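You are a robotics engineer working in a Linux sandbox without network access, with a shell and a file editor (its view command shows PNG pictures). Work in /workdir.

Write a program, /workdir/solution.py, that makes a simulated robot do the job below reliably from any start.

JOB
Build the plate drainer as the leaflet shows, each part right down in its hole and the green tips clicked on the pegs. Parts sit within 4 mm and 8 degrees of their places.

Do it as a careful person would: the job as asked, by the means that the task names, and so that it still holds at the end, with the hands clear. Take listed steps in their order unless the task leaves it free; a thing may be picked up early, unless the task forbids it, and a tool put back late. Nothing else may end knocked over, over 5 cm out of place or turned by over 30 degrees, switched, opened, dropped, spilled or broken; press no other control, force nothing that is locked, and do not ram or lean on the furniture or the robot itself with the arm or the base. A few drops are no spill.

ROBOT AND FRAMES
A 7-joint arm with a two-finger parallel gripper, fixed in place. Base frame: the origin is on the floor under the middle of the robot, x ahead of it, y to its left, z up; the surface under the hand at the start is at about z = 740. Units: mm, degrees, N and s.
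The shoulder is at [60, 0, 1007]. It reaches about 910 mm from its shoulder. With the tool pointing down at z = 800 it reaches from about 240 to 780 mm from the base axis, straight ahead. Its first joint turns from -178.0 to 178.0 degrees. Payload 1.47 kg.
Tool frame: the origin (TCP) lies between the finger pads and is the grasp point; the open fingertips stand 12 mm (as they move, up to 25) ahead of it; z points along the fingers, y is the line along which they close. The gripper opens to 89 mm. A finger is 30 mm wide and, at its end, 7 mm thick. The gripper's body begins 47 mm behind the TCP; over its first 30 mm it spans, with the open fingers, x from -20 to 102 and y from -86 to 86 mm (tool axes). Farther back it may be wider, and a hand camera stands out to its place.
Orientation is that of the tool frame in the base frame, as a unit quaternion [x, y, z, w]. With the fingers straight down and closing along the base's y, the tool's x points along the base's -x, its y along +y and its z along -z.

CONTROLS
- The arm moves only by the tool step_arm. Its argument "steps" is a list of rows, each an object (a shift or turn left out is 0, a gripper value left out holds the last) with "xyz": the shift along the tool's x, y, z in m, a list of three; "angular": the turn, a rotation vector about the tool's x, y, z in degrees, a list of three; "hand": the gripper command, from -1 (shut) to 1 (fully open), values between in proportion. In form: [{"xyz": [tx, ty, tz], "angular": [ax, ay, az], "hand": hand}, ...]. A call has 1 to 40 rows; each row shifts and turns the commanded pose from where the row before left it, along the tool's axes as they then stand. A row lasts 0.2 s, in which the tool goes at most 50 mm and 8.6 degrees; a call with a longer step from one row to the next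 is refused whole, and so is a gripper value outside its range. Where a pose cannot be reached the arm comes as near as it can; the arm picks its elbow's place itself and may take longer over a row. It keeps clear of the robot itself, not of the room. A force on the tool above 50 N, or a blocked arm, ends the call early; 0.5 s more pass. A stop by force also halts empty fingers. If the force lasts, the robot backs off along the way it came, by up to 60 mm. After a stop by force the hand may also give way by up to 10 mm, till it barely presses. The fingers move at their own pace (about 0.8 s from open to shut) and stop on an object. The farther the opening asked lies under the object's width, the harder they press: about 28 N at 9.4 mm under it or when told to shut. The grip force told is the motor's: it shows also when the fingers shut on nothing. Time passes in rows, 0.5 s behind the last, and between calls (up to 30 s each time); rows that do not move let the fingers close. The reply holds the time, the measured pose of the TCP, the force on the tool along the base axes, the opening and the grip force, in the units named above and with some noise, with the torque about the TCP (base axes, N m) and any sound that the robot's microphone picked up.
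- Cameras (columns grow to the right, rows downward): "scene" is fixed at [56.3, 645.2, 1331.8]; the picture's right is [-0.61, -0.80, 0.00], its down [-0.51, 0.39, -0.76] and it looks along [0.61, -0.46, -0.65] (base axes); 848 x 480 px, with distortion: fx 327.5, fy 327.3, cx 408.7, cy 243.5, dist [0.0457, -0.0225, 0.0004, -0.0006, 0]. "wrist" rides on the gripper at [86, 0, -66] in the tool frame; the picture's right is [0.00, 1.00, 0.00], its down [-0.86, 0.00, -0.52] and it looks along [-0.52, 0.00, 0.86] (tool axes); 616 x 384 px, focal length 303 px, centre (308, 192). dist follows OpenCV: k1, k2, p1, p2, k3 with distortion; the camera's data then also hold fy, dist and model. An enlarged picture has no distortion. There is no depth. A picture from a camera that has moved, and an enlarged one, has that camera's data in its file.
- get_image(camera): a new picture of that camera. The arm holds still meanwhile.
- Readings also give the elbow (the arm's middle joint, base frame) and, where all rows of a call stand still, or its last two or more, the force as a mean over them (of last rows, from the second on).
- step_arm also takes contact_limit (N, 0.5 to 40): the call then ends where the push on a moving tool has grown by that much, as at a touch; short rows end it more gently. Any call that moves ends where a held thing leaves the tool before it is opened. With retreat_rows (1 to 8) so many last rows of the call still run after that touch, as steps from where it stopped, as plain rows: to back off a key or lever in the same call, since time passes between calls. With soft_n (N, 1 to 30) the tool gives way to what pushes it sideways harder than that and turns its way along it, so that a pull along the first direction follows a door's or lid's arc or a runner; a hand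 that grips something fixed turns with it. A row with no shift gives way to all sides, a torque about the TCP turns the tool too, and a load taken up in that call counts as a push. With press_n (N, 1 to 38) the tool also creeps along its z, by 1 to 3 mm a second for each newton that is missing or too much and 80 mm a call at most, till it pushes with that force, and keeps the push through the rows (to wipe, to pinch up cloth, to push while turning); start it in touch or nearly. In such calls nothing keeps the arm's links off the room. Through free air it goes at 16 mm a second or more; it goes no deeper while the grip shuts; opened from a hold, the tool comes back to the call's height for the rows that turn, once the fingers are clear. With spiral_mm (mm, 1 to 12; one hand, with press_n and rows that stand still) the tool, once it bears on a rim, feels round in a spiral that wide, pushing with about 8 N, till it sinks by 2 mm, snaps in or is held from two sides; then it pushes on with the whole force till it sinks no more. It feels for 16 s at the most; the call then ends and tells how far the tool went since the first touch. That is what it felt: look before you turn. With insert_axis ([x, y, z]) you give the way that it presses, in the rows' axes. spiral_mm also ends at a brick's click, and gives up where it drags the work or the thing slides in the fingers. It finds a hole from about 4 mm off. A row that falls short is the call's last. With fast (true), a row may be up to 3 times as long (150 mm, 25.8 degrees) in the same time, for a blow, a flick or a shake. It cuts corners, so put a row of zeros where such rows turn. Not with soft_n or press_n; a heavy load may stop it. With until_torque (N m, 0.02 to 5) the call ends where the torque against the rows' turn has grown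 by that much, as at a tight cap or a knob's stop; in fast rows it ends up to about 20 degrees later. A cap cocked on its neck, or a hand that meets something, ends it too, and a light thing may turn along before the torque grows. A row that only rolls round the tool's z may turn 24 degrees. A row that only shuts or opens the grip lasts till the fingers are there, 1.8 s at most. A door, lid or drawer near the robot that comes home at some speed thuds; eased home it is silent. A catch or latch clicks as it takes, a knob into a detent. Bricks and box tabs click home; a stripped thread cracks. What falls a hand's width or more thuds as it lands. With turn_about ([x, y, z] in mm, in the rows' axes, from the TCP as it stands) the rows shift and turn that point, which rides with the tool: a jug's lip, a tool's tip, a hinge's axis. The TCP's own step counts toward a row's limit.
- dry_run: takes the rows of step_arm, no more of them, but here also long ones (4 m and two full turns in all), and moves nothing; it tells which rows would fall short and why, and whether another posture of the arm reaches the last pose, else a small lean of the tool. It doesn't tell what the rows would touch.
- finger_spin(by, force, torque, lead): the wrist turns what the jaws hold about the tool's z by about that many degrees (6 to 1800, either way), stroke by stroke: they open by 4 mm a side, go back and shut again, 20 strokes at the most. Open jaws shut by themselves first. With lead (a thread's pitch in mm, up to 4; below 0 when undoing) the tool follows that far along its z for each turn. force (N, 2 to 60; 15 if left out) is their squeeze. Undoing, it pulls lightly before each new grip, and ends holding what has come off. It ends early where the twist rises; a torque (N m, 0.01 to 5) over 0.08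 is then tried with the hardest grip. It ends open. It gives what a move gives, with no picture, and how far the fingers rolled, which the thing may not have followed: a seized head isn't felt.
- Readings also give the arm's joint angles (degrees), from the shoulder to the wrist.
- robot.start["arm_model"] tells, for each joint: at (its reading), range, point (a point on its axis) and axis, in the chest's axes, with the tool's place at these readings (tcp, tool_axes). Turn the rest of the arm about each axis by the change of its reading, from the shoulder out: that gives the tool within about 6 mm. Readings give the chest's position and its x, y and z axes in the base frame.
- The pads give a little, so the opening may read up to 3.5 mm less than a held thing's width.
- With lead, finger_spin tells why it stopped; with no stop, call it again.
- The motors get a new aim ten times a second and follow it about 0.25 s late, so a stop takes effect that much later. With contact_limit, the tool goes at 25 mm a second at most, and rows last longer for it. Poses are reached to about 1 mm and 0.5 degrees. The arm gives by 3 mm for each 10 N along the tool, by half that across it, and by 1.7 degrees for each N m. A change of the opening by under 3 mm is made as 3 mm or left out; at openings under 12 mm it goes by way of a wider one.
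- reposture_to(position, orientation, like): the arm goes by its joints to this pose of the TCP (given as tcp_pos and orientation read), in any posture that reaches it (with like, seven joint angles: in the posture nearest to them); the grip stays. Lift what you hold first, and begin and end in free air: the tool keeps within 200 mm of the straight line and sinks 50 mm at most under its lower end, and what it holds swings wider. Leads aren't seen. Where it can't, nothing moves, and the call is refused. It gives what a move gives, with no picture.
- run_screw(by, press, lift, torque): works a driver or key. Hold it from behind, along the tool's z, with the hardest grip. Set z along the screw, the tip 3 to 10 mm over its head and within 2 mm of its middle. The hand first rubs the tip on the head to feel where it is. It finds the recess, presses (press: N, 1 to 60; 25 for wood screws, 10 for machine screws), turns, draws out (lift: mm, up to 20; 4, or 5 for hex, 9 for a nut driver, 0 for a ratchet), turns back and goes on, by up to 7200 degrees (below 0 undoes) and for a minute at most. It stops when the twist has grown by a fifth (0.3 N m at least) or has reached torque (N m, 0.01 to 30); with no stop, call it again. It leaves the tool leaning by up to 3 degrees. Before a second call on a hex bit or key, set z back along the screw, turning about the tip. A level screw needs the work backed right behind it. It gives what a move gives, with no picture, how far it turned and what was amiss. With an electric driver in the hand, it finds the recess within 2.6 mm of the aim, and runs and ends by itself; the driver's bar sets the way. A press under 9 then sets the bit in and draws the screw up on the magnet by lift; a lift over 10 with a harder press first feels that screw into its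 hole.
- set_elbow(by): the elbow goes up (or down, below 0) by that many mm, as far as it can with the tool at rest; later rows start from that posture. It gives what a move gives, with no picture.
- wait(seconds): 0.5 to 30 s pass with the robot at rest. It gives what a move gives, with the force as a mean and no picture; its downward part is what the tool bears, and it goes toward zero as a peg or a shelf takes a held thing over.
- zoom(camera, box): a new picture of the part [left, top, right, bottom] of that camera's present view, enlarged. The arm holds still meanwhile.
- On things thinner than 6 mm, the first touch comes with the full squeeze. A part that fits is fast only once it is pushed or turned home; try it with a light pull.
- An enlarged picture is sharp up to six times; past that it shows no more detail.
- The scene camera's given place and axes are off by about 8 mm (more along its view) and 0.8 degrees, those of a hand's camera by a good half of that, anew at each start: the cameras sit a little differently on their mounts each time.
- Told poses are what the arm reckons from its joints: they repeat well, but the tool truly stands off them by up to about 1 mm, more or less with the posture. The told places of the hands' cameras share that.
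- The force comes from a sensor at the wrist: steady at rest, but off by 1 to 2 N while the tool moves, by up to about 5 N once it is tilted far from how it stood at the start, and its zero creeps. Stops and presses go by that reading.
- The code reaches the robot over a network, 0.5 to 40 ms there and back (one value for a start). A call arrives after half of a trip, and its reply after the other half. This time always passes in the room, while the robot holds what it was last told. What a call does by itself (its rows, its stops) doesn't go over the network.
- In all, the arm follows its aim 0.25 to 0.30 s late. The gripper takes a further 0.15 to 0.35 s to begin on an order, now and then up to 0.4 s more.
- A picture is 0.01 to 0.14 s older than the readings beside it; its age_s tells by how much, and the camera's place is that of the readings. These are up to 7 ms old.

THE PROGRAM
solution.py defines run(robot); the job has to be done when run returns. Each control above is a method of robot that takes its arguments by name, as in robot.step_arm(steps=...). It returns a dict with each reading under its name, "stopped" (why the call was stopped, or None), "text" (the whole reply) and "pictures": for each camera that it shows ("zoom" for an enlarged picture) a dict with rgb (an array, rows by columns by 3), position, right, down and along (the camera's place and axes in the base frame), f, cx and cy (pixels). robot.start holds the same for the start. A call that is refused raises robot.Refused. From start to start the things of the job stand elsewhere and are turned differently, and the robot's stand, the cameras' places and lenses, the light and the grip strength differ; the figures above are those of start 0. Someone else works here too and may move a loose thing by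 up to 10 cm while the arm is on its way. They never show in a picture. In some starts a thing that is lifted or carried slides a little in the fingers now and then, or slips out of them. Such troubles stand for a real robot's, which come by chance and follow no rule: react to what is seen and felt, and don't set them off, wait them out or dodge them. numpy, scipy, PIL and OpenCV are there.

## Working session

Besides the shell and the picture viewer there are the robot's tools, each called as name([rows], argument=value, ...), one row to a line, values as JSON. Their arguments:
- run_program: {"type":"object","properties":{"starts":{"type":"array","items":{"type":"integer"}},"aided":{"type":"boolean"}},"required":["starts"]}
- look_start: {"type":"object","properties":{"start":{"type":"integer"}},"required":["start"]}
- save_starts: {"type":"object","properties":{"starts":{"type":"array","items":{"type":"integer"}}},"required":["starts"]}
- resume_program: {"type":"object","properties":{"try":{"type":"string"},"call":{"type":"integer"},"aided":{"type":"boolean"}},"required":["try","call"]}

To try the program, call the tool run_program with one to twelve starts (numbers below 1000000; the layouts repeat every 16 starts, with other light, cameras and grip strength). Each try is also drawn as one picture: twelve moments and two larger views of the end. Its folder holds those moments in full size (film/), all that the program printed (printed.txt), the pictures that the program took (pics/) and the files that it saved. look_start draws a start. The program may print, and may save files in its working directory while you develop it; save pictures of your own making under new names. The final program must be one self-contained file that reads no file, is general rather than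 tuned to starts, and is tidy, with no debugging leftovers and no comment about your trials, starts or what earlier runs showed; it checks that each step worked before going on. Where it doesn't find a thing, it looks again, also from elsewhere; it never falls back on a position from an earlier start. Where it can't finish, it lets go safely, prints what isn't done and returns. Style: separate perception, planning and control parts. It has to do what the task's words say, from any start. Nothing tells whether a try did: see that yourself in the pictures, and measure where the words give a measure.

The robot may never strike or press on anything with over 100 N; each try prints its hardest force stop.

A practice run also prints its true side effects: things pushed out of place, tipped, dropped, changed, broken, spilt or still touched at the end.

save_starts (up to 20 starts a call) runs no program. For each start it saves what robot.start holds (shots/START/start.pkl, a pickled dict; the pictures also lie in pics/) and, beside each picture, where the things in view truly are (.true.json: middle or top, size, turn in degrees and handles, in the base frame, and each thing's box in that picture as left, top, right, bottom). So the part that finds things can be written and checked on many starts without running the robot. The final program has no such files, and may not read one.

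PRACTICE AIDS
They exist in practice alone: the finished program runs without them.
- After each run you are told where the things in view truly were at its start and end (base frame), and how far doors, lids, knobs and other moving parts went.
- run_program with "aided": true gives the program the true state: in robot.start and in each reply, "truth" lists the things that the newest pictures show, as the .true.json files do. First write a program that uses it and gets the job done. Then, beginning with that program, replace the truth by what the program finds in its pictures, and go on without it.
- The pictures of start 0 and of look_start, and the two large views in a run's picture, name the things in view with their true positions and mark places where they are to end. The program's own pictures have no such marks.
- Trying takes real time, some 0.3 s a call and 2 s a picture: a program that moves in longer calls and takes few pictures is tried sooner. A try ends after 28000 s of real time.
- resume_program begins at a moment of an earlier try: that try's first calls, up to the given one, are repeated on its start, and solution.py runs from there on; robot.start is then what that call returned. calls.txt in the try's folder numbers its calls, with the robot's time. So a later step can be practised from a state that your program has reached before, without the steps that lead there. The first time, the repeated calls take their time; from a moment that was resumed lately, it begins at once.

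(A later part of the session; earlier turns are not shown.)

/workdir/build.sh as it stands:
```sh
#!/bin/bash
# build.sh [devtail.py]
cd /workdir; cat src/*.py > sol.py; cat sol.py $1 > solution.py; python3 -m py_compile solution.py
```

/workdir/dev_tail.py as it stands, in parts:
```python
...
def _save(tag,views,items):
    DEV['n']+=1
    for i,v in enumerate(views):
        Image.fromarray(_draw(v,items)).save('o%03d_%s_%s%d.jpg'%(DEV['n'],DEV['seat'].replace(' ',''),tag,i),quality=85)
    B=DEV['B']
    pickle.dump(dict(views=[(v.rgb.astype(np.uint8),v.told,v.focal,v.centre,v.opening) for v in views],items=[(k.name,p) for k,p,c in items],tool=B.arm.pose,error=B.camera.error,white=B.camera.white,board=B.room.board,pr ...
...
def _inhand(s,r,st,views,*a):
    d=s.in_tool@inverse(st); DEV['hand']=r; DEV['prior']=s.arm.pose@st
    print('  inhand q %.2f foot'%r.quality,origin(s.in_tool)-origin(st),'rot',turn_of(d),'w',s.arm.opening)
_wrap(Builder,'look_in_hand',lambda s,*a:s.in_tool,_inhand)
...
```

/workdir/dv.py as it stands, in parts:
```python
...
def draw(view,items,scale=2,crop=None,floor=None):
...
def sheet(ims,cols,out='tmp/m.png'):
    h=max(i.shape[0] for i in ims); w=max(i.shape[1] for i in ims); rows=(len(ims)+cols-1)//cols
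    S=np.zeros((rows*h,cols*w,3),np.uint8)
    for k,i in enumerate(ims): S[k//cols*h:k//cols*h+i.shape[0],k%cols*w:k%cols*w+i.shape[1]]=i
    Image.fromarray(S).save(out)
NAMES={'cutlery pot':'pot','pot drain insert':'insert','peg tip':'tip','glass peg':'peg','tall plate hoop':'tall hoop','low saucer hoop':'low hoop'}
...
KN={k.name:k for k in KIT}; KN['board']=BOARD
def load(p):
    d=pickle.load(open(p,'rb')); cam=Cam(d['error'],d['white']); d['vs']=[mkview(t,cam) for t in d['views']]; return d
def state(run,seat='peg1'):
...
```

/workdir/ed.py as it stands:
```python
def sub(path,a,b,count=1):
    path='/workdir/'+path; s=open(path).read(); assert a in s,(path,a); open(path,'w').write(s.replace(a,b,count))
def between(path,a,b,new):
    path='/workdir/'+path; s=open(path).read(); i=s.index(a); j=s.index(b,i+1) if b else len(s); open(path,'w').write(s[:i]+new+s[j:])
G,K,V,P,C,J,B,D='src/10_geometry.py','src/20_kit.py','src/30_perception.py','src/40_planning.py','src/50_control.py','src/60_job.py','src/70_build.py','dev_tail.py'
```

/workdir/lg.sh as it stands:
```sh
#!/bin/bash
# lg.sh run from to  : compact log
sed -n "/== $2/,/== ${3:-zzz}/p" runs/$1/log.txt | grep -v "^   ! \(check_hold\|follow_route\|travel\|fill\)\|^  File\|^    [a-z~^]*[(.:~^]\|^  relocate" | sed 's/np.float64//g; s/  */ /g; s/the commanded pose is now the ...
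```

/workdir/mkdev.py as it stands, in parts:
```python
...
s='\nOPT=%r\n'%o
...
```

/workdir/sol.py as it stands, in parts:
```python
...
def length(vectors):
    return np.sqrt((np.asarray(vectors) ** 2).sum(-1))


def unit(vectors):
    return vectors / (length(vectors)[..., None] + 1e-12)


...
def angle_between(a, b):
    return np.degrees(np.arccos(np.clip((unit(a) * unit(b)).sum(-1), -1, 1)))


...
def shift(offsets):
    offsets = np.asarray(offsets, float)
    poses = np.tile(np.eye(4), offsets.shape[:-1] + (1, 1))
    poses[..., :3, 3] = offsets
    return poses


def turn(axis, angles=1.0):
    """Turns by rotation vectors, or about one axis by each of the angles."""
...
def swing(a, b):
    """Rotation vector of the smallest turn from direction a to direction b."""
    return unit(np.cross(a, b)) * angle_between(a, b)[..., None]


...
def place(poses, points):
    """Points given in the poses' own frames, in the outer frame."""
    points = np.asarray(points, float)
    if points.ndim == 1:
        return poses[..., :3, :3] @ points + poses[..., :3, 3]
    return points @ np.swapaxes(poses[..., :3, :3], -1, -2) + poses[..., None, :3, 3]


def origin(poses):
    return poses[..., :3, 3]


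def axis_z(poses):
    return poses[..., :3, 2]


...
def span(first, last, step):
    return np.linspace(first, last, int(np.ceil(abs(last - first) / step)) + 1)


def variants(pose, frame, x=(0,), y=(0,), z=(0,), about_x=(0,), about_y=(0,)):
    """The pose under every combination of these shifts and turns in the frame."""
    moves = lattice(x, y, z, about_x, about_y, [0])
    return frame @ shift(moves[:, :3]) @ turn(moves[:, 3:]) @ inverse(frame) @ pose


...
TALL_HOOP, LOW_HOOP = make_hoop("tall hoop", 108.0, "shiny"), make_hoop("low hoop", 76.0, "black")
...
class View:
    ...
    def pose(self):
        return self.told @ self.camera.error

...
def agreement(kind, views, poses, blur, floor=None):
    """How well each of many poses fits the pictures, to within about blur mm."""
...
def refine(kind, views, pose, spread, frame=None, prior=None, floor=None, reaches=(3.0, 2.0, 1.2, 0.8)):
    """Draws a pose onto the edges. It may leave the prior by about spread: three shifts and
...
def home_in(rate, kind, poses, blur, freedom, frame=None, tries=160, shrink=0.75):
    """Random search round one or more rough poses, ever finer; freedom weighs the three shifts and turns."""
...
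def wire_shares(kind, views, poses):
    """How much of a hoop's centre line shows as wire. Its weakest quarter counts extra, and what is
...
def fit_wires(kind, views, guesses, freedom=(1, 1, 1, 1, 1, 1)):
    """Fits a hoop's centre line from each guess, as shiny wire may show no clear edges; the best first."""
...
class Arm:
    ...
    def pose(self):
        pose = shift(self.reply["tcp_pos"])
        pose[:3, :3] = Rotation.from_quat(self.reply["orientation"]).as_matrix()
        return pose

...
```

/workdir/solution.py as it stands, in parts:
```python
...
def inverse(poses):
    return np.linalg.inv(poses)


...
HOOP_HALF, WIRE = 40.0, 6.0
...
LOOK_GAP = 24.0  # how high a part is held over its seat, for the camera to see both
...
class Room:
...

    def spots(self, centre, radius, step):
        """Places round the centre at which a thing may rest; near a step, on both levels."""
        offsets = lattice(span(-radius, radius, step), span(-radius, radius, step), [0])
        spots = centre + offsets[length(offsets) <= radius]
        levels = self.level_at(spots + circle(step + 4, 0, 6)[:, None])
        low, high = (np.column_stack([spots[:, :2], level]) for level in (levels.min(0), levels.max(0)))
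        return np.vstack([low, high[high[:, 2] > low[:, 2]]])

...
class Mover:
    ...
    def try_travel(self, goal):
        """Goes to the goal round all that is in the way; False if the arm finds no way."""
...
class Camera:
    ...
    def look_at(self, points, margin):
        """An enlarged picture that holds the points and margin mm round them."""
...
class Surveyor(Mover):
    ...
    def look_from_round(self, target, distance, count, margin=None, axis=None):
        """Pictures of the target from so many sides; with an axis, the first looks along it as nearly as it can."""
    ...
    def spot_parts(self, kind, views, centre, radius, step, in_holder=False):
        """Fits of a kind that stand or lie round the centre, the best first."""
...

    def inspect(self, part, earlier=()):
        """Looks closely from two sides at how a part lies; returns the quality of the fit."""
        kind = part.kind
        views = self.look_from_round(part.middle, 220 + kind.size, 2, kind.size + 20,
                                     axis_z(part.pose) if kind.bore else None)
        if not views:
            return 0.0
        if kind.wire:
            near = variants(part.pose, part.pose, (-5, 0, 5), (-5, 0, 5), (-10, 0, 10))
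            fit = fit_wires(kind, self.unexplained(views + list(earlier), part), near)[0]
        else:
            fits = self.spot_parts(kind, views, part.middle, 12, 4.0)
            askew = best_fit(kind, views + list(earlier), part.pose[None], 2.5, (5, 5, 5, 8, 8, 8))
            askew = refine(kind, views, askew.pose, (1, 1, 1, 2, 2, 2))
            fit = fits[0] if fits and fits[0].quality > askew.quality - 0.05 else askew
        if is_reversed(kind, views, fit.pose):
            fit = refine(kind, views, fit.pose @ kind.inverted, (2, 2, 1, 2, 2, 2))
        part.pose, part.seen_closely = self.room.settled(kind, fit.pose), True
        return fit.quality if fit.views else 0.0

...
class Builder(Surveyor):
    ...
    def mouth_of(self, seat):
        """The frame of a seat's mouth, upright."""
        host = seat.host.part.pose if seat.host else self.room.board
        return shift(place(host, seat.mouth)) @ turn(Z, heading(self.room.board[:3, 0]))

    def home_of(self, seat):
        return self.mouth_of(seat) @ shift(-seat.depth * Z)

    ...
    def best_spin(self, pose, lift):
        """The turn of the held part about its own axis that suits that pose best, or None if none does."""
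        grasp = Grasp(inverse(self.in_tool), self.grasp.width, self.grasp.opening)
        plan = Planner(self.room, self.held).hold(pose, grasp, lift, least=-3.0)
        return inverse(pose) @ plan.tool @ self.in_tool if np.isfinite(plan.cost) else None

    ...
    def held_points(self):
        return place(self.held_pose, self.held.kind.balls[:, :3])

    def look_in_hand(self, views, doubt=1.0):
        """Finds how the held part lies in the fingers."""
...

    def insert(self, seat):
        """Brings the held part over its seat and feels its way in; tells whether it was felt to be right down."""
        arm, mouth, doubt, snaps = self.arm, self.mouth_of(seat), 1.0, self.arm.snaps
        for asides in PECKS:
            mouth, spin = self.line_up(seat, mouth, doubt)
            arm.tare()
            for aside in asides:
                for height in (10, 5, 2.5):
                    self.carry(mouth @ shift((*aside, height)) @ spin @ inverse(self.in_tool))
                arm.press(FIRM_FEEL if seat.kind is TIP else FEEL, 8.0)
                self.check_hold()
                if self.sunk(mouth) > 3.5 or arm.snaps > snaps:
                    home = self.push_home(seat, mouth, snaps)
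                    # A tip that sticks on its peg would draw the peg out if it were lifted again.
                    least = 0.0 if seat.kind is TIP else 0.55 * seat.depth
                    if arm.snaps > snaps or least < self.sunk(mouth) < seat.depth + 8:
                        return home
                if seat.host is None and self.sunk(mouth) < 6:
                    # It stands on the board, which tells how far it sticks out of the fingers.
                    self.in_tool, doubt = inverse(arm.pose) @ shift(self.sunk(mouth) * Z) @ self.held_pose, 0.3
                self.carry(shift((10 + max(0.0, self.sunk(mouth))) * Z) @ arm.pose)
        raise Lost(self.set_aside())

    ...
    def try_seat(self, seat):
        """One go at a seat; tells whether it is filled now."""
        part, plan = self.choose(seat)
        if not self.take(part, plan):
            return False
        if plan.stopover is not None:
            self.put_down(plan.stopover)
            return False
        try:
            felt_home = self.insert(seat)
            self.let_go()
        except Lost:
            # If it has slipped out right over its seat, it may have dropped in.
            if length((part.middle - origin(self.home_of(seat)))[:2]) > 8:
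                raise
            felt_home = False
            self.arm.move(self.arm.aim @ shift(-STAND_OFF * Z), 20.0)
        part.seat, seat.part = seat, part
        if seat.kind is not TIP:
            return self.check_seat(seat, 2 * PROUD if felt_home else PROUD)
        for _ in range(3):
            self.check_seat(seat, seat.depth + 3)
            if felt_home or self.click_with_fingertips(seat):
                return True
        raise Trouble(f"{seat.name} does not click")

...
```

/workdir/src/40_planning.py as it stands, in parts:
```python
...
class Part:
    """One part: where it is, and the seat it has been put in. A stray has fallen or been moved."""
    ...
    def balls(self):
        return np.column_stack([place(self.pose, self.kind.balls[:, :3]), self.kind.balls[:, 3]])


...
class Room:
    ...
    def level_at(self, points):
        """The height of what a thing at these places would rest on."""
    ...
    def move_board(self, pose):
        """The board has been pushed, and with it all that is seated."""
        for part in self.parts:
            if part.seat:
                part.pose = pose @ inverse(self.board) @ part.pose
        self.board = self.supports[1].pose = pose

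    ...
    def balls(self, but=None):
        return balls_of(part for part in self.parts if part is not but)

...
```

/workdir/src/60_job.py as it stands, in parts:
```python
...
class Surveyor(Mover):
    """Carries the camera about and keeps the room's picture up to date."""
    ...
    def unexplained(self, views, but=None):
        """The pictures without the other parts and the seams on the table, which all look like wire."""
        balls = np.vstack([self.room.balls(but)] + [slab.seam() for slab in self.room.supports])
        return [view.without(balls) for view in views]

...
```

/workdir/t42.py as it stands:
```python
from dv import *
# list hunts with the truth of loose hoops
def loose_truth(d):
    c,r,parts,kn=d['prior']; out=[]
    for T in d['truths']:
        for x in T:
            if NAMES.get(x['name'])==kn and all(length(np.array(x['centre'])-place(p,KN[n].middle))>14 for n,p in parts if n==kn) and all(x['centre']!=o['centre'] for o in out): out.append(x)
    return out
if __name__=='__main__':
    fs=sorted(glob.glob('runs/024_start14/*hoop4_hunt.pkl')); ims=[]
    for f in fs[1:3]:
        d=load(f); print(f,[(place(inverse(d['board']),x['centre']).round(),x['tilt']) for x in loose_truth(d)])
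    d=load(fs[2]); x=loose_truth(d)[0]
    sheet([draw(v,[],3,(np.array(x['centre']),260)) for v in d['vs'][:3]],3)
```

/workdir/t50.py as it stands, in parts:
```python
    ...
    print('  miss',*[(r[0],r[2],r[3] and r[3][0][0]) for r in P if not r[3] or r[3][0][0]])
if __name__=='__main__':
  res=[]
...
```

View /workdir/tmp/m.png

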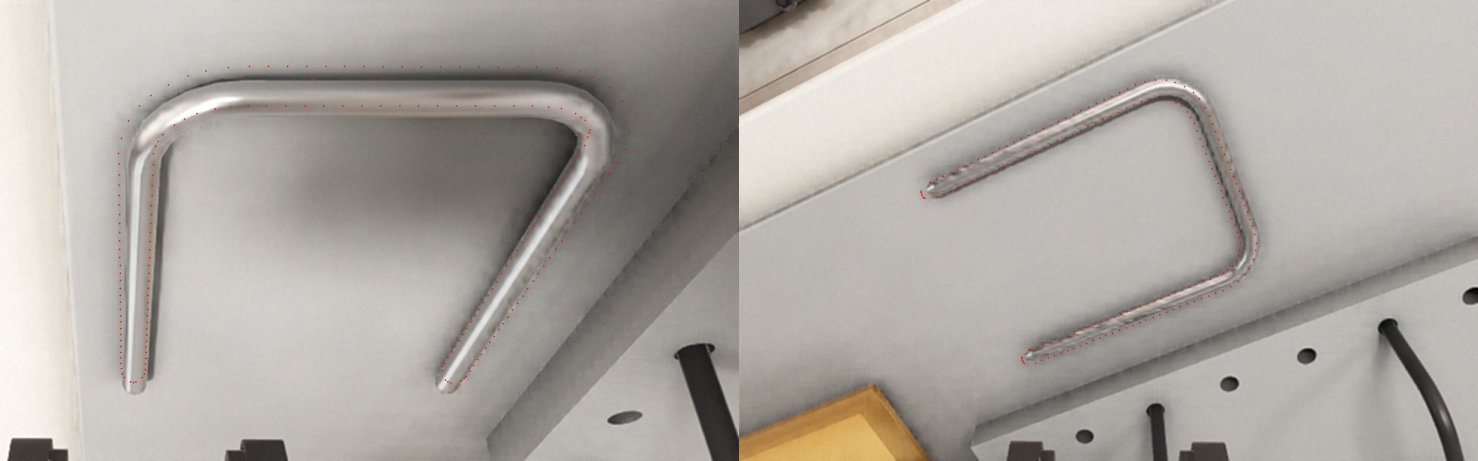

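```bash
cd /workdir && cat > t55.py <<'E'
from t50 import *
def laid_flat(R,kind,pose):
    centres=place(pose,kind.balls[:,:3]); levels=R.level_at(centres); m=place(pose,kind.middle)
    if np.ptp(levels)>1 or (centres[:,2]-levels).max()>11: return None
    up=pose[:3,1]*np.sign(pose[2,1])
    return shift((*m[:2],levels[0]+3))@turn(swing(up,Z))@shift(-m)@pose
rows=[]
for f in sorted(glob.glob('runs/02[457]_*/*hoop?_inspect.pkl')):
    d=load(f); kn,p=d['items'][0]; k=KN[kn]; m=place(p,k.middle)
    tr=[x for x in d['truths'][-1] if NAMES.get(x['name'])==kn and length(x['centre']-m)<12]
    if not tr or len(d['vs'])<2 or tr[0]['tilt']<15: continue
    tr=tr[0]; parts=[(n,q) for n,q in d['prior'][2]] if isinstance(d['prior'],tuple) else []
    S=Surveyor.__new__(Surveyor); S.room=state(f.split('/')[1])[0]; S.room.move_board(d['board']); S.room.parts=[Part(KN[n],q) for n,q in parts if length(place(q,KN[n].middle)-m)>10]
    vs=S.unexplained(d['vs']); w=fit_wires(k,vs,variants(p,p,(-5,0,5),(-5,0,5),(-10,0,10)))[0]
    err=lambda q:(round(float(length(place(q,k.middle)-tr['centre'])),1),round(angle_between(axis_z(q),Z)-tr['tilt']))
    e=refine(k,vs,w.pose,(2,2,2,2,2,2),reaches=(2,1.2,.8))
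    fl=laid_flat(S.room,k,w.pose); o=[]
    if fl is not None:
        w2=fit_wires(k,vs,fl[None],(1,1,0,0,0,1))[0]; e2=refine(k,vs,w2.pose,(2,2,.4,.3,.3,2),reaches=(2,1.2,.8)); o=['flat %.2f'%w2.quality,err(w2.pose),'%.2f'%e2.quality,err(e2.pose)]
    rows.append((err(w.pose)[0],err(e.pose)[0],e.quality))
    if len(rows)%2: print(f[7:8],f[14:21],kn[0],tr['tilt'],'%.2f'%w.quality,err(w.pose),'%.2f'%e.quality,err(e.pose),*o)
r=np.array(rows); print(len(r),r.mean(0),np.percentile(r,90,axis=0))
E
python3 t55.py
```

```text
4 12/o031 t 102 1.01 (6.2, 0) 0.59 (4.9, 0)
4 12/o053 t 90 1.02 (3.2, -2) 0.47 (3.3, -2)
4 12/o062 t 90 0.99 (1.4, -2) 0.53 (0.4, -2)
4 12/o083 t 90 0.86 (1.3, -2) 0.49 (2.1, -2)
4 12/o087 t 90 0.86 (2.9, 1) 0.52 (2.8, 1)
4 12/o125 t 82 0.76 (8.2, -10) 0.45 (7.8, -10)
4 12/o129 t 83 1.01 (1.5, 0) 0.69 (1.4, 0)
4 12/o134 t 82 0.93 (2.9, -3) 0.43 (2.8, -2)
4 12/o141 t 90 1.15 (7.1, -2) 0.61 (5.9, -2) flat 1.13 (3.1, 0) 0.64 (3.3, 0)
4 12/o150 l 79 0.86 (3.9, 0) 0.69 (3.7, -3)
4 12/o158 l 90 0.78 (4.8, -1) 0.69 (4.1, 0)
4 3/o030_ t 105 0.85 (6.8, -1) 0.56 (7.0, -1)
4 3/o043_ t 90 0.94 (9.3, 2) 0.56 (8.3, 2)
4 3/o050_ t 90 0.96 (7.8, -3) 0.57 (7.6, -1)
4 3/o065_ l 83 0.60 (6.2, -7) 0.53 (6.2, -6)
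4 3/o071_ l 90 1.16 (3.7, -2) 0.76 (2.4, -1) flat 1.16 (2.3, 0) 0.85 (2.3, 0)
4 3/o080_ l 90 1.05 (4.1, 2) 0.66 (6.6, 6)
4 5/o029_ t 85 0.91 (3.0, -2) 0.60 (2.8, -2)
4 5/o040_ t 90 0.82 (4.0, -5) 0.55 (3.1, -4)
4 5/o054_ t 90 0.84 (4.2, -1) 0.59 (4.1, -2)
4 5/o064_ t 90 0.77 (2.9, -1) 0.51 (3.0, -3)
4 5/o076_ t 90 0.79 (3.1, -2) 0.56 (2.5, -3)
4 5/o091_ t 90 0.77 (3.9, 3) 0.51 (3.4, 3)
4 5/o095_ t 90 0.94 (4.7, -1) 0.63 (3.2, 1)
4 5/o103_ t 90 0.76 (3.8, 1) 0.64 (3.8, -1)
4 5/o151_ t 90 0.98 (8.0, -1) 0.57 (8.3, -2)
4 5/o160_ t 90 0.95 (3.5, 0) 0.60 (3.7, 0)
4 5/o172_ l 90 1.16 (4.1, -2) 0.73 (3.7, -3) flat 1.15 (2.7, 0) 0.88 (2.4, 0)
4 6/o038_ t 90 1.18 (5.9, -1) 0.68 (5.9, 0) flat 1.15 (5.0, 0) 0.69 (5.2, 0)
4 6/o050_ t 90 1.00 (5.9, -3) 0.57 (5.4, -3)
4 6/o053_ t 90 0.92 (6.5, -3) 0.58 (7.2, -2)
4 6/o059_ t 90 1.00 (5.4, -3) 0.51 (5.4, -2)
4 6/o063_ t 90 0.94 (6.7, -3) 0.59 (7.8, -3)
4 6/o067_ t 90 0.93 (8.3, -1) 0.55 (8.4, -1)
4 6/o073_ t 90 1.01 (7.7, -4) 0.54 (7.4, -3)
4 6/o076_ t 90 1.01 (5.8, -4) 0.57 (5.8, -2)
4 9/o033_ t 90 0.98 (6.5, 5) 0.54 (5.9, 4)
4 9/o043_ t 90 0.93 (6.1, 7) 0.56 (5.9, 6)
4 9/o045_ t 90 0.88 (6.2, 5) 0.57 (5.5, 6)
4 9/o050_ t 90 1.10 (4.0, -2) 0.50 (3.9, -1)
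4 9/o061_ l 90 1.13 (3.2, 3) 0.73 (3.6, 1) flat 1.10 (0.7, 0) 0.61 (0.7, 0)
5 14/o030 t 90 1.06 (5.8, 3) 0.61 (4.2, 4)
5 14/o045 t 90 0.87 (7.4, 1) 0.49 (7.6, 2)
5 14/o050 t 90 0.93 (4.4, 0) 0.55 (3.2, 1)
5 3/o034_ t 90 0.73 (2.6, 0) 0.60 (2.8, 0)
5 3/o045_ l 90 1.14 (2.6, -1) 0.76 (1.9, -2) flat 1.10 (2.8, 0) 0.87 (1.5, 0)
5 3/o053_ l 90 1.16 (4.0, -2) 0.78 (4.3, -2) flat 1.15 (2.7, 0) 0.84 (2.5, 0)
5 5/o029_ t 90 1.14 (9.7, -2) 0.62 (7.7, -4) flat 1.02 (2.4, 0) 0.71 (2.3, 0)
5 5/o040_ t 90 1.18 (7.0, -2) 0.67 (7.3, -2) flat 1.15 (3.3, 0) 0.74 (3.3, 0)
5 5/o052_ l 90 1.17 (3.3, 2) 0.73 (2.9, 1) flat 1.16 (3.0, 0) 0.89 (2.5, 0)
5 5/o060_ l 90 1.14 (3.0, 0) 0.88 (2.2, 1) flat 1.13 (2.5, 0) 0.88 (2.0, 0)
102 [4.97 4.75 0.6 ] [7.68 7.6  0.75]
```

```bash
cd /workdir && cat > t56.py <<'E'
from t50 import *
data=[];seen=set()
for f in sorted(glob.glob('runs/02[457]_*/*hoop?_inspect.pkl')):
    d=load(f); kn,p=d['items'][0]; k=KN[kn]; m=place(p,k.middle)
    tr=[x for x in d['truths'][-1] if NAMES.get(x['name'])==kn and length(x['centre']-m)<12]
    if not tr or len(d['vs'])<2 or tr[0]['tilt']<15 or str(tr[0]['centre']) in seen: continue
    tr=tr[0]; seen.add(str(tr['centre'])); parts=[(n,q) for n,q in d['prior'][2]] if isinstance(d['prior'],tuple) else []
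    S=Surveyor.__new__(Surveyor); S.room=state(f.split('/')[1])[0]; S.room.move_board(d['board']); S.room.parts=[Part(KN[n],q) for n,q in parts if length(place(q,KN[n].middle)-m)>10]
    data.append((f,k,p,tr,S.room.balls(),S.room))
def views(f,R):
    S=Surveyor.__new__(Surveyor); S.room=R; return S.unexplained(load(f)['vs'])
if __name__=='__main__':
  res={}
  for f,k,p,tr,b,R in data:
    vs=views(f,R); w=fit_wires(k,vs,variants(p,p,(-5,0,5),(-5,0,5),(-10,0,10)))[0]
    def rec(n,q): res.setdefault(n,[]).append((length(place(q,k.middle)-tr['centre']),(place(q,k.middle)-tr['centre'])[2],abs(angle_between(axis_z(q),Z)-tr['tilt']),k is TALL_HOOP))
    rec('wire',w.pose); rec('recorded',p)
    sight=unit(np.mean([unit(origin(v.pose)-place(w.pose,k.middle)) for v in vs],0)); starts=shift(np.outer(span(-9,9,3),sight))@w.pose
    for lam in (1,3):
        def rate(t,blur): return wire_shares(k,vs,t)+lam*agreement(k,vs,t.reshape(-1,4,4),min(blur,1.5)).reshape(t.shape[:-2])
        ps=home_in(rate,k,starts,5.0,[.5]*6,tries=80,shrink=.85); q=ps[rate(ps,1).argmax()]; rec('mix%d'%lam,q)
        rec('mix%d+ref'%lam,refine(k,vs,q,(2,2,2,2,2,2),reaches=(1.2,.8)).pose)
    fits=[refine(k,vs,q,(3,3,3,3,3,3),reaches=(2,1.2,.8)) for q in ps]; rec('bestref',max(fits,key=lambda x:x.quality).pose)
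  for n,r in res.items():
    r=np.array(r); print(n,len(r),*[(r[r[:,3]==t,:3].mean(0),np.percentile(r[r[:,3]==t,0],90).round(1)) for t in (1,0)])
E
time python3 t56.py | sed 's/array//g; s/np.float64//g'
```

```text
wire 57 (([ 5.74, -3.74,  2.55]), (8.3)) (([ 3.64, -1.72,  2.13]), (5.8))
recorded 57 (([3.51, 0.95, 0.94]), (5.9)) (([2.22, 1.01, 0.62]), (3.4))
mix1 57 (([ 5.66, -3.55,  2.28]), (8.4)) (([ 3.16, -1.43,  1.46]), (4.2))
mix1+ref 57 (([ 5.51, -3.28,  2.13]), (8.2)) (([ 3.1 , -0.98,  1.96]), (4.0))
mix3 57 (([ 5.43, -3.38,  2.03]), (8.8)) (([ 3.41, -1.11,  1.06]), (4.4))
mix3+ref 57 (([ 5.33, -3.27,  1.9 ]), (8.1)) (([ 3.33, -0.72,  1.76]), (4.6))
bestref 57 (([ 5.16, -3.06,  1.54]), (7.4)) (([3.  , 0.38, 1.34]), (3.8))
real	3m16.966s
user	3m14.461s
sys	0m0.651s
```

```bash
cd /workdir && python3 - <<'E'
import pickle,numpy as np
tr=pickle.load(open('runs/025_start14/trace.pkl','rb'))
for n,seat,k,r in tr:
    if 395<=n<=403 or 366<=n<=369: print(n,len(k.get('steps',[])),np.round(np.sum([s.get('xyz',[0,0,0]) for s in k.get('steps',[{}])],0)*1000),np.round(np.sum([s.get('angular',[0,0,0]) for s in k.get('steps',[{}])],0)),r['t'],r['tcp_pos'],r['joint angles'],r['wrist_force'],r['stopped'])
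print([r['text'] for n,_,_,r in tr if n==400][0][:900])
print(pickle.load(open('runs/025_start14/state_hoop4.pkl','rb'))['start']['arm_model']['range'])
E
```

```text
366 1 [0 0 0] [0 0 0] 657.0 [243.9, 539.7, 921.8] [109.6, 21.2, -32.5, 106.1, -23.0, 52.4, -86.9] [0.1, 0.1, 0.4] None
367 8 [-94.  24.  36.] [-10.  23. -33.] 659.3 [335.8, 589.1, 916.6] [77.6, 35.5, -16.4, 78.4, 7.3, 62.7, -152.6] [-0.1, 0.3, -0.1] None
368 2 [ 6. -0. 60.] [-0.  0.  0.] 660.2 [336.5, 588.6, 856.2] [76.7, 38.8, -14.7, 83.1, 7.3, 54.7, -152.3] [0.1, 0.0, -0.1] None
395 7 [0 0 0] [0 0 0] 726.6 [-26.4, 490.7, 779.4] [87.6, 40.7, 23.3, 93.6, -28.5, 76.7, -12.4] [0.9, -1.1, 3.1] None
396 1 [0 0 0] [0 0 0] 728.0 [-26.4, 490.7, 779.4] [87.6, 40.7, 23.3, 93.6, -28.5, 76.7, -12.4] [0.0, -0.2, 0.1] None
397 4 [-14.   0. -26.] [-0. -0. -0.] 729.4 [-26.3, 490.1, 809.3] [87.1, 37.7, 24.2, 93.3, -27.3, 79.7, -13.6] [0.0, -0.4, -0.5] None
398 4 [ -71.    2. -132.] [-0. -0.  0.] 731.3 [-26.2, 490.6, 959.1] [86.8, 28.6, 26.8, 82.1, -23.5, 98.4, -19.6] [-0.2, 0.1, -0.4] None
399 12 [-256.   92.  -55.] [ 1. 88.  1.] 734.4 [243.8, 351.1, 958.4] [56.2, -5.9, -22.7, 138.6, 58.9, 75.8, -131.9] [0.7, -0.4, -1.1] None
400 2 [-69.  -0.  40.] [ 0. -0. -0.] 735.6 [242.9, 350.8, 877.9] [55.5, 6.2, -21.8, 139.8, 65.3, 73.2, -144.7] [0.4, -0.2, -0.7] None
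402 5 [ 180.   -0. -104.] [-0. -0. -0.] 740.3 [243.2, 351.4, 1086.2] [57.6, -16.8, -23.2, 129.1, 52.7, 84.0, -113.3] [0.6, 0.0, -0.6] None
403 0 [0 0 0] [0 0 0] 742.0 [233.1, 354.0, 1064.0] [60.9, -30.0, -12.1, 137.9, 33.6, 60.4, -80.9] [-0.1, 0.3, -0.8] the held thing left the tool; the commanded pose is now the measured one
t: 735.6
tcp_pos: [242.9, 350.8, 877.9]
orientation: [0.335, 0.798, 0.192, -0.463]
wrist_force: [0.4, -0.2, -0.7]
torque: [-0.01, 0.06, 0.04]
width: 5.9
gripper_force: 25.3
joint angles: [55.5, 6.2, -21.8, 139.8, 65.3, 73.2, -144.7]
elbow: [121.0, 54.9, 1293.0]
joints allow a turn about the tool's z of: [320.0, -30.0]
chest position: [-0.0, -0.2, 1006.9]
chest axes: [[1.0, 0.0, 0.0], [0.0, 1.0, 0.0], [0.0, 0.0, 1.0]]
[[-175.0, 175.0], [-116.0, 118.0], [-175.0, 175.0], [-3.0, 181.0], [-175.0, 175.0], [-95.0, 178.0], [-175.0, 175.0]]
```

```bash
cd /workdir && cat > tmp/e7.py <<'E'
from ed import *
sub(P,'''    def spots(self, centre''','''    def laid_flat(self, kind, pose):
        """A hoop's pose made flat on its support, if it is nearly so; else None."""
        centres, middle = place(pose, kind.balls[:, :3]), place(pose, kind.middle)
        levels, normal = self.level_at(centres), pose[:3, 1] * np.sign(pose[2, 1])
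        if np.ptp(levels) > 1 or (centres[:, 2] - levels).max() > 11:
            return None
        return shift((*middle[:2], levels[0] + WIRE / 2)) @ turn(swing(normal, Z)) @ shift(-middle) @ pose

    def spots(self, centre''')
between(J,'    def inspect','        else:\n            fits = self.spot_parts(kind, views, part.middle','''    def fit_fallen_hoop(self, part, views):
        kind, views = part.kind, self.unexplained(views, part)
        fit = fit_wires(kind, views, variants(part.pose, part.pose, (-5, 0, 5), (-5, 0, 5), (-10, 0, 10)))[0]
        flat = self.room.laid_flat(kind, fit.pose)
        return fit if flat is None else fit_wires(kind, views, flat[None], (1, 1, 0, 0, 0, 1))[0]

    def inspect(self, part, earlier=()):
        """Looks closely from several sides at how a part lies; returns the quality of the fit."""
        kind = part.kind
        views = self.look_from_round(part.middle, 220 + kind.size, 4 if kind.wire and not earlier else 2,
                                     kind.size + 20, axis_z(part.pose) if kind.bore else None)
        if not views:
            return 0.0
        if kind.wire:
            fit = self.fit_fallen_hoop(part, views + list(earlier))
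''')
sub(B,'''    def insert(self, seat):''','''    def look_from_high(self, seat):
        """A part that has been picked up lying may have swung in the fingers: finds out, well above its seat."""
        spin = self.best_spin(self.home_of(seat), seat.depth + LOOK_GAP)
        if spin is not None and self.try_travel(self.mouth_of(seat) @ shift(100 * Z) @ spin @ inverse(self.in_tool)):
            self.look_in_hand([self.camera.look_at(self.held_points(), 25.0)])

    def insert(self, seat):''')
sub(B,'''        try:
            felt_home = self.insert(seat)''','''        try:
            if not part.upright:
                self.look_from_high(seat)
            felt_home = self.insert(seat)''')
sub(D,'''    print('  inhand q''','''    if r.quality<.7 or length(origin(s.in_tool)-origin(st))>8: _save('hand',views[:1],[(r.kind,r.pose,(255,0,0))])
    print('  inhand q''')
E
PYTHONPATH=. python3 tmp/e7.py && python3 mkdev.py drops=peg,tip,pot,insert p=0.6 seed=2 keep=1 extra=tmp/nohoop.py 2>/dev/null || (echo "DEV['skip']=[TALL_HOOP,LOW_HOOP]" > tmp/nohoop.py; python3 mkdev.py drops=peg,tip,pot,insert p=0.6 seed=2 keep=3 extra=tmp/nohoop.py); python3 -m py_compile solution.py; tail -3 solution.py
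```

```text
    s.step([{}]*3); print('DROP',DEV['seat'],_inb(origin(s.pose)).round()); s.grip(0.0); return False
Room.way_out=_way2; Room.route=_legs2; Arm.follow=_follow2
DEV['skip']=[TALL_HOOP,LOW_HOOP]
```

run_program(starts=[6,11,13,0], aided=true)

```text
start 6: the program ran to its end; ended at 1048 s after 532 calls; force stops 0; side effects: none; picture: runs/027_start6/film.png
truly, at the start (base frame, mm): tall plate hoop middle [22.0, 741.0, 804.0], turned -45.0 degrees; tall plate hoop middle [69.0, 695.0, 804.0], turned -45.0 degrees; tall plate hoop middle [92.0, 671.0, 804.0], turned -45.0 degrees; tall plate hoop middle [139.0, 625.0, 804.0], turned -45.0 degrees; low saucer hoop middle [48.0, 716.0, 788.0], turned -45.0 degrees; low saucer hoop middle [118.0, 646.0, 788.0], turned -45.0 degrees; low saucer hoop middle [165.0, 599.0, 788.0], turned -45.0 degrees; glass peg middle [442.0, 258.0, 807.0], turned -45.0 degrees; glass peg middle [482.0, 218.0, 807.0], turned -45.0 degrees; glass peg middle [521.0, 179.0, 807.0], turned -45.0 degrees; glass peg middle [561.0, 139.0, 807.0], turned -45.0 degrees; cutlery pot middle [565.0, 306.0, 797.0], turned -150.0 degrees; pot drain insert middle [696.0, 432.0, 756.0], turned 130.0 degrees; peg tip middle [345.0, 238.0, 761.0], turned -74.0 degrees; peg tip middle [409.0, 126.0, 761.0], turned 70.0 degrees; peg tip middle [495.0, 158.0, 761.0], turned 49.0 degrees
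truly, at the end (base frame, mm): tall plate hoop middle [20.0, 744.0, 804.0], turned -45.0 degrees; tall plate hoop middle [67.0, 697.0, 804.0], turned -45.0 degrees; tall plate hoop middle [90.0, 674.0, 804.0], turned -45.0 degrees; tall plate hoop middle [137.0, 627.0, 804.0], turned -45.0 degrees; low saucer hoop middle [48.0, 716.0, 788.0], turned -45.0 degrees; low saucer hoop middle [118.0, 646.0, 788.0], turned -45.0 degrees; glass peg middle [285.0, 589.0, 815.0], turned 111.0 degrees; glass peg middle [341.0, 533.0, 815.0], turned 37.0 degrees; glass peg middle [399.0, 476.0, 815.0], turned -16.0 degrees; glass peg middle [454.0, 419.0, 815.0], turned -154.0 degrees; cutlery pot middle [565.0, 306.0, 797.0], turned -150.0 degrees; pot drain insert middle [696.0, 432.0, 756.0], turned 130.0 degrees; peg tip middle [371.0, 353.0, 769.0], turned 150.0 degrees; peg tip middle [341.0, 533.0, 871.0], turned -179.0 degrees; peg tip middle [427.0, 299.0, 762.0], turned 84.0 degrees
FAILED tip 3 no tip could be found The plate drainer is built.  tip 3 {'relocate': 5, 'SHORT': 2, 'fingertips': 1, 'press 4 ': 6, 'press 7 ': 2, 'check q': 12, 'snap': 1, 'DROP': 6, 'FAILED': 1}
cpu 183 calls 532

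start 11: the program ran to its end; ended at 1763 s after 778 calls; force stops 0; side effects: none; picture: runs/027_start11/film.png
truly, at the start (base frame, mm): tall plate hoop middle [164.0, 671.0, 804.0], turned -45.0 degrees; tall plate hoop middle [210.0, 624.0, 804.0], turned -45.0 degrees; tall plate hoop middle [234.0, 601.0, 804.0], turned -45.0 degrees; tall plate hoop middle [280.0, 554.0, 804.0], turned -45.0 degrees; low saucer hoop middle [190.0, 645.0, 788.0], turned -45.0 degrees; low saucer hoop middle [260.0, 575.0, 788.0], turned -45.0 degrees; low saucer hoop middle [306.0, 528.0, 788.0], turned -45.0 degrees; glass peg middle [583.0, 187.0, 807.0], turned -45.0 degrees; glass peg middle [623.0, 148.0, 807.0], turned -45.0 degrees; glass peg middle [663.0, 108.0, 807.0], turned -45.0 degrees; glass peg middle [702.0, 69.0, 807.0], turned -45.0 degrees; cutlery pot middle [634.0, 252.0, 797.0], turned -133.0 degrees; pot drain insert middle [730.0, 158.0, 809.0], turned 161.0 degrees; peg tip middle [427.0, 123.0, 749.0], turned -47.0 degrees; peg tip middle [547.0, 49.0, 761.0], turned 67.0 degrees; peg tip middle [622.0, 29.0, 761.0], turned 133.0 degrees
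truly, at the end (base frame, mm): tall plate hoop middle [161.0, 673.0, 804.0], turned -45.0 degrees; tall plate hoop middle [208.0, 626.0, 804.0], turned -45.0 degrees; tall plate hoop middle [231.0, 603.0, 804.0], turned -45.0 degrees; tall plate hoop middle [278.0, 556.0, 804.0], turned -45.0 degrees; low saucer hoop middle [190.0, 645.0, 788.0], turned -45.0 degrees; low saucer hoop middle [260.0, 575.0, 788.0], turned -45.0 degrees; low saucer hoop middle [306.0, 528.0, 788.0], turned -45.0 degrees; glass peg middle [426.0, 519.0, 815.0], turned -41.0 degrees; glass peg middle [483.0, 462.0, 815.0], turned -1.0 degrees; glass peg middle [540.0, 405.0, 815.0], turned -135.0 degrees; glass peg middle [596.0, 348.0, 815.0], turned -103.0 degrees; cutlery pot middle [634.0, 252.0, 797.0], turned -133.0 degrees; pot drain insert middle [732.0, 158.0, 809.0], turned 158.0 degrees; peg tip middle [540.0, 405.0, 871.0], turned 134.0 degrees; peg tip middle [426.0, 519.0, 872.0], turned 118.0 degrees; peg tip middle [515.0, 261.0, 769.0], turned -7.0 degrees
FAILED tip 4 no tip could be found The plate drainer is built.  tip 4 {'relocate': 13, 'SHORT': 2, 'press 4 ': 16, 'press 7 ': 3, 'check q': 14, 'snap': 3, 'DROP': 6, 'FAILED': 1}
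cpu 729 calls 777

start 13: the program ran to its end; ended at 656 s after 382 calls; force stops 0; side effects: none; picture: runs/027_start13/film.png
truly, at the start (base frame, mm): tall plate hoop middle [490.0, 559.0, 804.0], turned -90.0 degrees; tall plate hoop middle [490.0, 493.0, 804.0], turned -90.0 degrees; tall plate hoop middle [490.0, 460.0, 804.0], turned -90.0 degrees; tall plate hoop middle [490.0, 394.0, 804.0], turned -90.0 degrees; low saucer hoop middle [490.0, 522.0, 788.0], turned -90.0 degrees; low saucer hoop middle [490.0, 423.0, 788.0], turned -90.0 degrees; low saucer hoop middle [490.0, 357.0, 788.0], turned -90.0 degrees; glass peg middle [445.0, -80.0, 807.0], turned -90.0 degrees; glass peg middle [445.0, -136.0, 807.0], turned -90.0 degrees; glass peg middle [445.0, -192.0, 807.0], turned -90.0 degrees; glass peg middle [445.0, -248.0, 807.0], turned -90.0 degrees; cutlery pot middle [636.0, -194.0, 797.0], turned -93.0 degrees; pot drain insert middle [596.0, -72.0, 809.0], turned 63.0 degrees; peg tip middle [294.0, -21.0, 749.0], turned -87.0 degrees; peg tip middle [305.0, -122.0, 751.0], turned -166.0 degrees; peg tip middle [332.0, -215.0, 761.0], turned 89.0 degrees
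truly, at the end (base frame, mm): tall plate hoop middle [490.0, 562.0, 804.0], turned -90.0 degrees; tall plate hoop middle [490.0, 496.0, 804.0], turned -90.0 degrees; tall plate hoop middle [490.0, 463.0, 804.0], turned -90.0 degrees; tall plate hoop middle [490.0, 397.0, 804.0], turned -90.0 degrees; low saucer hoop middle [490.0, 522.0, 788.0], turned -90.0 degrees; low saucer hoop middle [490.0, 423.0, 788.0], turned -90.0 degrees; low saucer hoop middle [490.0, 357.0, 788.0], turned -90.0 degrees; glass peg middle [568.0, 266.0, 815.0], turned -49.0 degrees; glass peg middle [568.0, 186.0, 815.0], turned -44.0 degrees; glass peg middle [568.0, 106.0, 815.0], turned -46.0 degrees; glass peg middle [568.0, 25.0, 815.0], turned -63.0 degrees; cutlery pot middle [460.0, 30.0, 805.0], turned -74.0 degrees; pot drain insert middle [458.0, 30.0, 821.0], turned 65.0 degrees; peg tip middle [568.0, 25.0, 871.0], turned -121.0 degrees; peg tip middle [568.0, 266.0, 871.0], turned -112.0 degrees; peg tip middle [568.0, 186.0, 871.0], turned -30.0 degrees
The plate drainer is built.  insert {'relocate': 4, 'press 4 ': 7, 'press 7 ': 4, 'check q': 20, 'snap': 4, 'DROP': 4}
cpu 129 calls 382

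start 0: the program ran to its end; ended at 913 s after 486 calls; force stops 0; side effects: none; picture: runs/027_start0/film.png
truly, at the start (base frame, mm): tall plate hoop middle [490.0, 558.0, 804.0], turned -90.0 degrees; tall plate hoop middle [490.0, 492.0, 804.0], turned -90.0 degrees; tall plate hoop middle [490.0, 459.0, 804.0], turned -90.0 degrees; tall plate hoop middle [490.0, 393.0, 804.0], turned -90.0 degrees; low saucer hoop middle [490.0, 522.0, 788.0], turned -90.0 degrees; low saucer hoop middle [490.0, 423.0, 788.0], turned -90.0 degrees; low saucer hoop middle [490.0, 357.0, 788.0], turned -90.0 degrees; glass peg middle [445.0, -80.0, 807.0], turned -90.0 degrees; glass peg middle [445.0, -136.0, 807.0], turned -90.0 degrees; glass peg middle [445.0, -192.0, 807.0], turned -90.0 degrees; glass peg middle [445.0, -248.0, 807.0], turned -90.0 degrees; cutlery pot middle [726.0, -227.0, 768.0], turned 90.0 degrees; pot drain insert middle [565.0, -230.0, 809.0], turned 33.0 degrees; peg tip middle [302.0, -67.0, 751.0], turned -9.0 degrees; peg tip middle [304.0, -163.0, 751.0], turned 109.0 degrees; peg tip middle [368.0, -226.0, 761.0], turned 91.0 degrees
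truly, at the end (base frame, mm): tall plate hoop middle [490.0, 562.0, 804.0], turned -90.0 degrees; tall plate hoop middle [490.0, 496.0, 804.0], turned -90.0 degrees; tall plate hoop middle [490.0, 463.0, 804.0], turned -90.0 degrees; tall plate hoop middle [490.0, 397.0, 804.0], turned -90.0 degrees; low saucer hoop middle [490.0, 522.0, 788.0], turned -90.0 degrees; low saucer hoop middle [490.0, 423.0, 788.0], turned -90.0 degrees; low saucer hoop middle [490.0, 357.0, 788.0], turned -90.0 degrees; glass peg middle [568.0, 265.0, 815.0], turned 15.0 degrees; glass peg middle [568.0, 186.0, 815.0], turned -48.0 degrees; glass peg middle [568.0, 106.0, 815.0], turned -46.0 degrees; glass peg middle [568.0, 24.0, 815.0], turned -76.0 degrees; cutlery pot middle [461.0, 30.0, 805.0], turned 132.0 degrees; pot drain insert middle [460.0, 30.0, 821.0], turned -164.0 degrees; peg tip middle [568.0, 265.0, 872.0], turned 77.0 degrees; peg tip middle [568.0, 186.0, 872.0], turned 9.0 degrees; peg tip middle [568.0, 106.0, 872.0], turned -11.0 degrees
The plate drainer is built.  insert {'relocate': 7, 'fingertips': 1, 'press 4 ': 6, 'press 7 ': 4, 'check q': 20, 'snap': 3, 'DROP': 6}
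cpu 180 calls 486
```

```bash
cd /workdir && grep -h "^DROP\|^  -> \|BOARD\|FAILED\|left the\|fingertips\|no room\|no plan" runs/027_start{6,11,0}/log.txt | cut -c1-100 | uniq -c | sed 's/  */ /g'
```

```text
 1 DROP peg 1 [ 30. 11. 148.]
 1 -> peg [33. 50. 7.] 90 missing 0 ERR [0 0 2] tilt 90/90
 1 DROP peg 2 [ -50. -251. 119.]
 1 DROP peg 4 [ -20. -315. 121.]
 1 -> peg [ 0. -285. -19.] 90 missing 0 ERR [-1 3 2] tilt 89/90
 1 DROP tip 1 [-62. -63. 78.]
 1 -> tip [ -90. -104. 11.] 1 missing 0 ERR [0 1 0] tilt 0/0
 1 fingertips True
 1 DROP tip 2 [-21. -83. 110.]
 1 -> tip [ 66. 121. 97.] 1 missing 1 ERR [-2 0 1] tilt 1/0
 1 DROP tip 3 [ -18. -171. 107.]
 1 -> tip [ 66. 121. 97.] 1 missing 2 ERR [-2 0 1] tilt 1/0
 1 FAILED tip 3 no tip could be found
 1 DROP peg 1 [ -55. -226. 148.]
 1 -> peg [ -55. -226. 32.] 0 missing 0 ERR [ 0 1 -2] tilt 0/0
 1 DROP peg 2 [ 37. -41. 131.]
 1 -> peg [ 29. -54. 10.] 89 missing 0 ERR [ 1 -1 2] tilt 89/90
 1 DROP peg 3 [ -94. -312. 117.]
 1 -> peg [ -32. -329. -19.] 90 missing 0 ERR [ 2 0 -1] tilt 89/90
 1 DROP peg 4 [ 23. -110. 136.]
 1 -> peg [ 132. -385. -21.] 90 missing 0 ERR [ 1 1 -2] tilt 90/90
 1 no plan
 1 -> peg [ 131. -388. -20.] 91 missing 0 ERR [ 3 -2 -2] tilt 90/90
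 1 no plan
 1 -> peg [ 132. -385. -21.] 90 missing 0 ERR [ 1 0 -2] tilt 90/90
 1 no plan
 1 -> peg [ 132. -385. -20.] 91 missing 0 ERR [ 0 0 -2] tilt 90/90
 1 no plan
 1 -> peg [ 133. -385. -20.] 90 missing 0 ERR [ 2 1 -2] tilt 90/90
 1 no plan
 1 -> peg [ 131. -385. -20.] 91 missing 0 ERR [ 0 -1 -2] tilt 90/90
 1 no plan
 1 -> peg [ 132. -385. -21.] 90 missing 0 ERR [ 1 0 -2] tilt 89/90
 1 no plan
 1 -> peg [ 131. -386. -19.] 88 missing 0 ERR [ 1 -1 -1] tilt 88/90
 1 DROP tip 1 [ 27. 48. 132.]
 1 -> tip [ -7. -17. 13.] 1 missing 0 ERR [ 1 1 -1] tilt 0/0
 1 DROP tip 2 [ -3. -97. 113.]
 1 -> tip [ 68. 119. 97.] 0 missing 1 ERR [ 0 -1 0] tilt 0/1
 1 FAILED tip 4 no tip could be found
 1 DROP peg 1 [ 14. -33. 146.]
 1 -> peg [ -7. -41. 5.] 90 missing 0 ERR [0 0 0] tilt 90/90
 1 DROP peg 4 [ -41. -363. 120.]
 1 -> peg [ -27. -309. -20.] 90 missing 0 ERR [1 1 0] tilt 89/90
 1 fingertips True
 1 -> tip [-196. -308. -25.] 1 missing 0 ERR [0 0 0] tilt 0/0
 1 DROP tip 2 [-181. -284. 36.]
 1 -> tip [-205. -279. -26.] 90 missing 0 ERR [0 1 0] tilt 89/90
 1 DROP tip 3 [ -79. -282. 65.]
 1 -> tip [-105. -325. -15.] 1 missing 0 ERR [1 1 0] tilt 0/0
 1 DROP pot [ 245. -374. 153.]
 1 -> pot [ 307. -364. -6.] 91 missing 0 ERR [1 0 1] tilt 91/90
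 1 DROP insert [ -24. -152. 217.]
 1 -> insert [ -9. -195. 35.] 1 missing 0 ERR [1 0 2] tilt 0/0
```

```bash
cd /workdir && W=140 ./lg.sh 027_start0 'tip 1' 'tip 2' | head -14; W=140 ./lg.sh 027_start6 'tip 1' 'tip 2' | tail -13;  W=200 ./lg.sh 027_start6 'tip 3' | head -12
```

```text
== tip 1 t 294.0 # 168
 plan 2.4 lean 30 twist 16 grasp 19 stop None cpu 1.6
 confirm q 0.58 moved [-1.63 0.18 0.05] tilt 0.2
 inhand q 0.95 foot [ 0.44 0.76 -1.67] rot [-0.13 -0.54 0.08] w 16.4
 mouth q 0.97 [ 3.95 -6.13 -0.7 ] tilt 0.4
 press 7 #184 from [[0.2, 0.2, 2.2]] to [[1.6, 0.8, -13.5]] F [0.1, 0.0, 6.8] dt 2.2
 press 14 #185 from [[1.6, 0.8, -13.5]] to [[2.4, 1.6, -13.7]] F [0.1, 0.1, 13.8] dt 1.8
 press 17 #186 from [[2.4, 1.6, -13.7]] to [[2.9, 1.2, -13.7]] F [0.1, -0.1, 17.1] dt 1.8
 press 20 #187 from [[2.9, 1.2, -13.7]] to [[3.8, 1.6, -13.7]] F [0.2, 0.0, 19.6] dt 1.8
 check q 0.86 off [-0.82 1. 0.18] tilt 0.6
 check q 0.94 off [-0.85 2.27 1.11] tilt 1.1
 fingertips True
== tip 2 t 351.7 # 200
 -> tip [ -90. -104. 11.] 1 missing 0 ERR [0 1 0] tilt 0/0
 plan 0.0 lean 1 twist -93 grasp 0 stop None cpu 0.3
 confirm q 0.98 moved [ 1.13 -0.05 0.15] tilt 0.3
 inhand q 0.99 foot [0.5 0.23 0.72] rot [-0.69 -0.49 -0. ] w 16.8
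 mouth q 0.92 [ 3.47 -2.09 0.02] tilt 0.5
 press 7 #219 from [[0.4, -0.6, 2.8]] to [[1.5, 0.3, -12.4]] F [-0.2, -0.3, 6.5] dt 2.2
 press 14 #220 from [[1.5, 0.3, -12.4]] to [[2.8, 1.1, -12.7]] F [-0.1, -0.3, 13.8] dt 1.7
 press 17 #221 from [[2.8, 1.1, -12.7]] to [[4.6, 2.1, -13.2]] F [0.1, -0.2, 17.5] dt 1.7
 press 20 #222 from [[4.6, 2.1, -13.2]] to [[4.2, 2.0, -13.6]] F [0.1, 0.1, 19.4] dt 1.8
 check q 0.89 off [-1.5 0.73 0.1 ] tilt 0.5
 check q 0.94 off [-2.1 1.59 2.07] tilt 1.1
 fingertips True
== tip 2 t 389.3 # 232
== tip 3 t 661.6 # 361
 hunt tip [ 69. 40. 185.]
 strays 3 [(0.64, 66, 40, 96, 2, 'X'), (0.57, 66, 119, 96, 1, 'X'), (0.2, -25, -99, 11, 0, 'X')]
 strays 3 [(0.71, 67, 119, 98, 0, 'X'), (0.69, 68, 40, 97, 1, 'X'), (0.3, -33, -102, 11, 1, 'X')]
 strays 3 [(0.93, 66, 42, 97, 21, 'X'), (0.74, 68, 120, 96, 1, 'X')]
 strays 3 []
 strays 3 [(0.98, -162, -394, -14, 0, 'X'), (0.84, 69, 119, 97, 36, 'X'), (0.65, 69, 44, 94, 57, 'X')]
 strays 3 [(0.81, 69, 42, 97, 25, 'X'), (0.7, 66, 27, 100, 49, 'X'), (0.68, 66, 113, 101, 18, 'X')]
 strays 3 []
 SHORT [ 1. -0. 5.] [-1. 0. -0.] [21.4, 24.0, -41.2, 82.4, 31.0, 77.9, 96.6]
 reposture [30.1, -11.7, -31.0] -> [-4.6, -9.6, -0.2]
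 strays 3 []
```

```bash
cd /workdir && python3 - <<'E'
import re,glob,collections
C=collections.Counter();R=collections.Counter();n=0
for f in sorted(glob.glob('runs/0[12]*/log.txt')):
    t=open(f).read()
    if 'DROP' in t or '== insert' not in t and '== hoop' not in t: continue
    n+=1
    for b in t.split('\n== ')[1:]:
        k=b.split(' t ')[0]
        if 'left the tool' in b: C[k]+=1
        elif 'relocate' in b: R[k]+=1
print(n,C,R)
from dv import *
fs=sorted(glob.glob('runs/027_start0/*peg[14]_inspect.pkl'))+sorted(glob.glob('runs/027_start0/*peg1_pick.pkl'))[1:]
ims=[]
for f in fs:
    d=load(f); v=d['vs'][0]; p=d['items'][0][1]
    for z in (6,109): ims.append(draw(v,[],4,(place(p,z*Z),130)))
sheet(ims,6)
E
```

```text
47 Counter({'hoop 5': 3, 'hoop 6': 2, 'hoop 4': 2, 'hoop 7': 1, 'tip 1': 1, 'hoop 2': 1, 'hoop 3': 1}) Counter({'hoop 4': 4, 'hoop 2': 3, 'tip 1': 3, 'insert': 3, 'tip 3': 2, 'tip 2': 2, 'pot': 2, 'tip 4': 2, 'hoop 1': 1})
```

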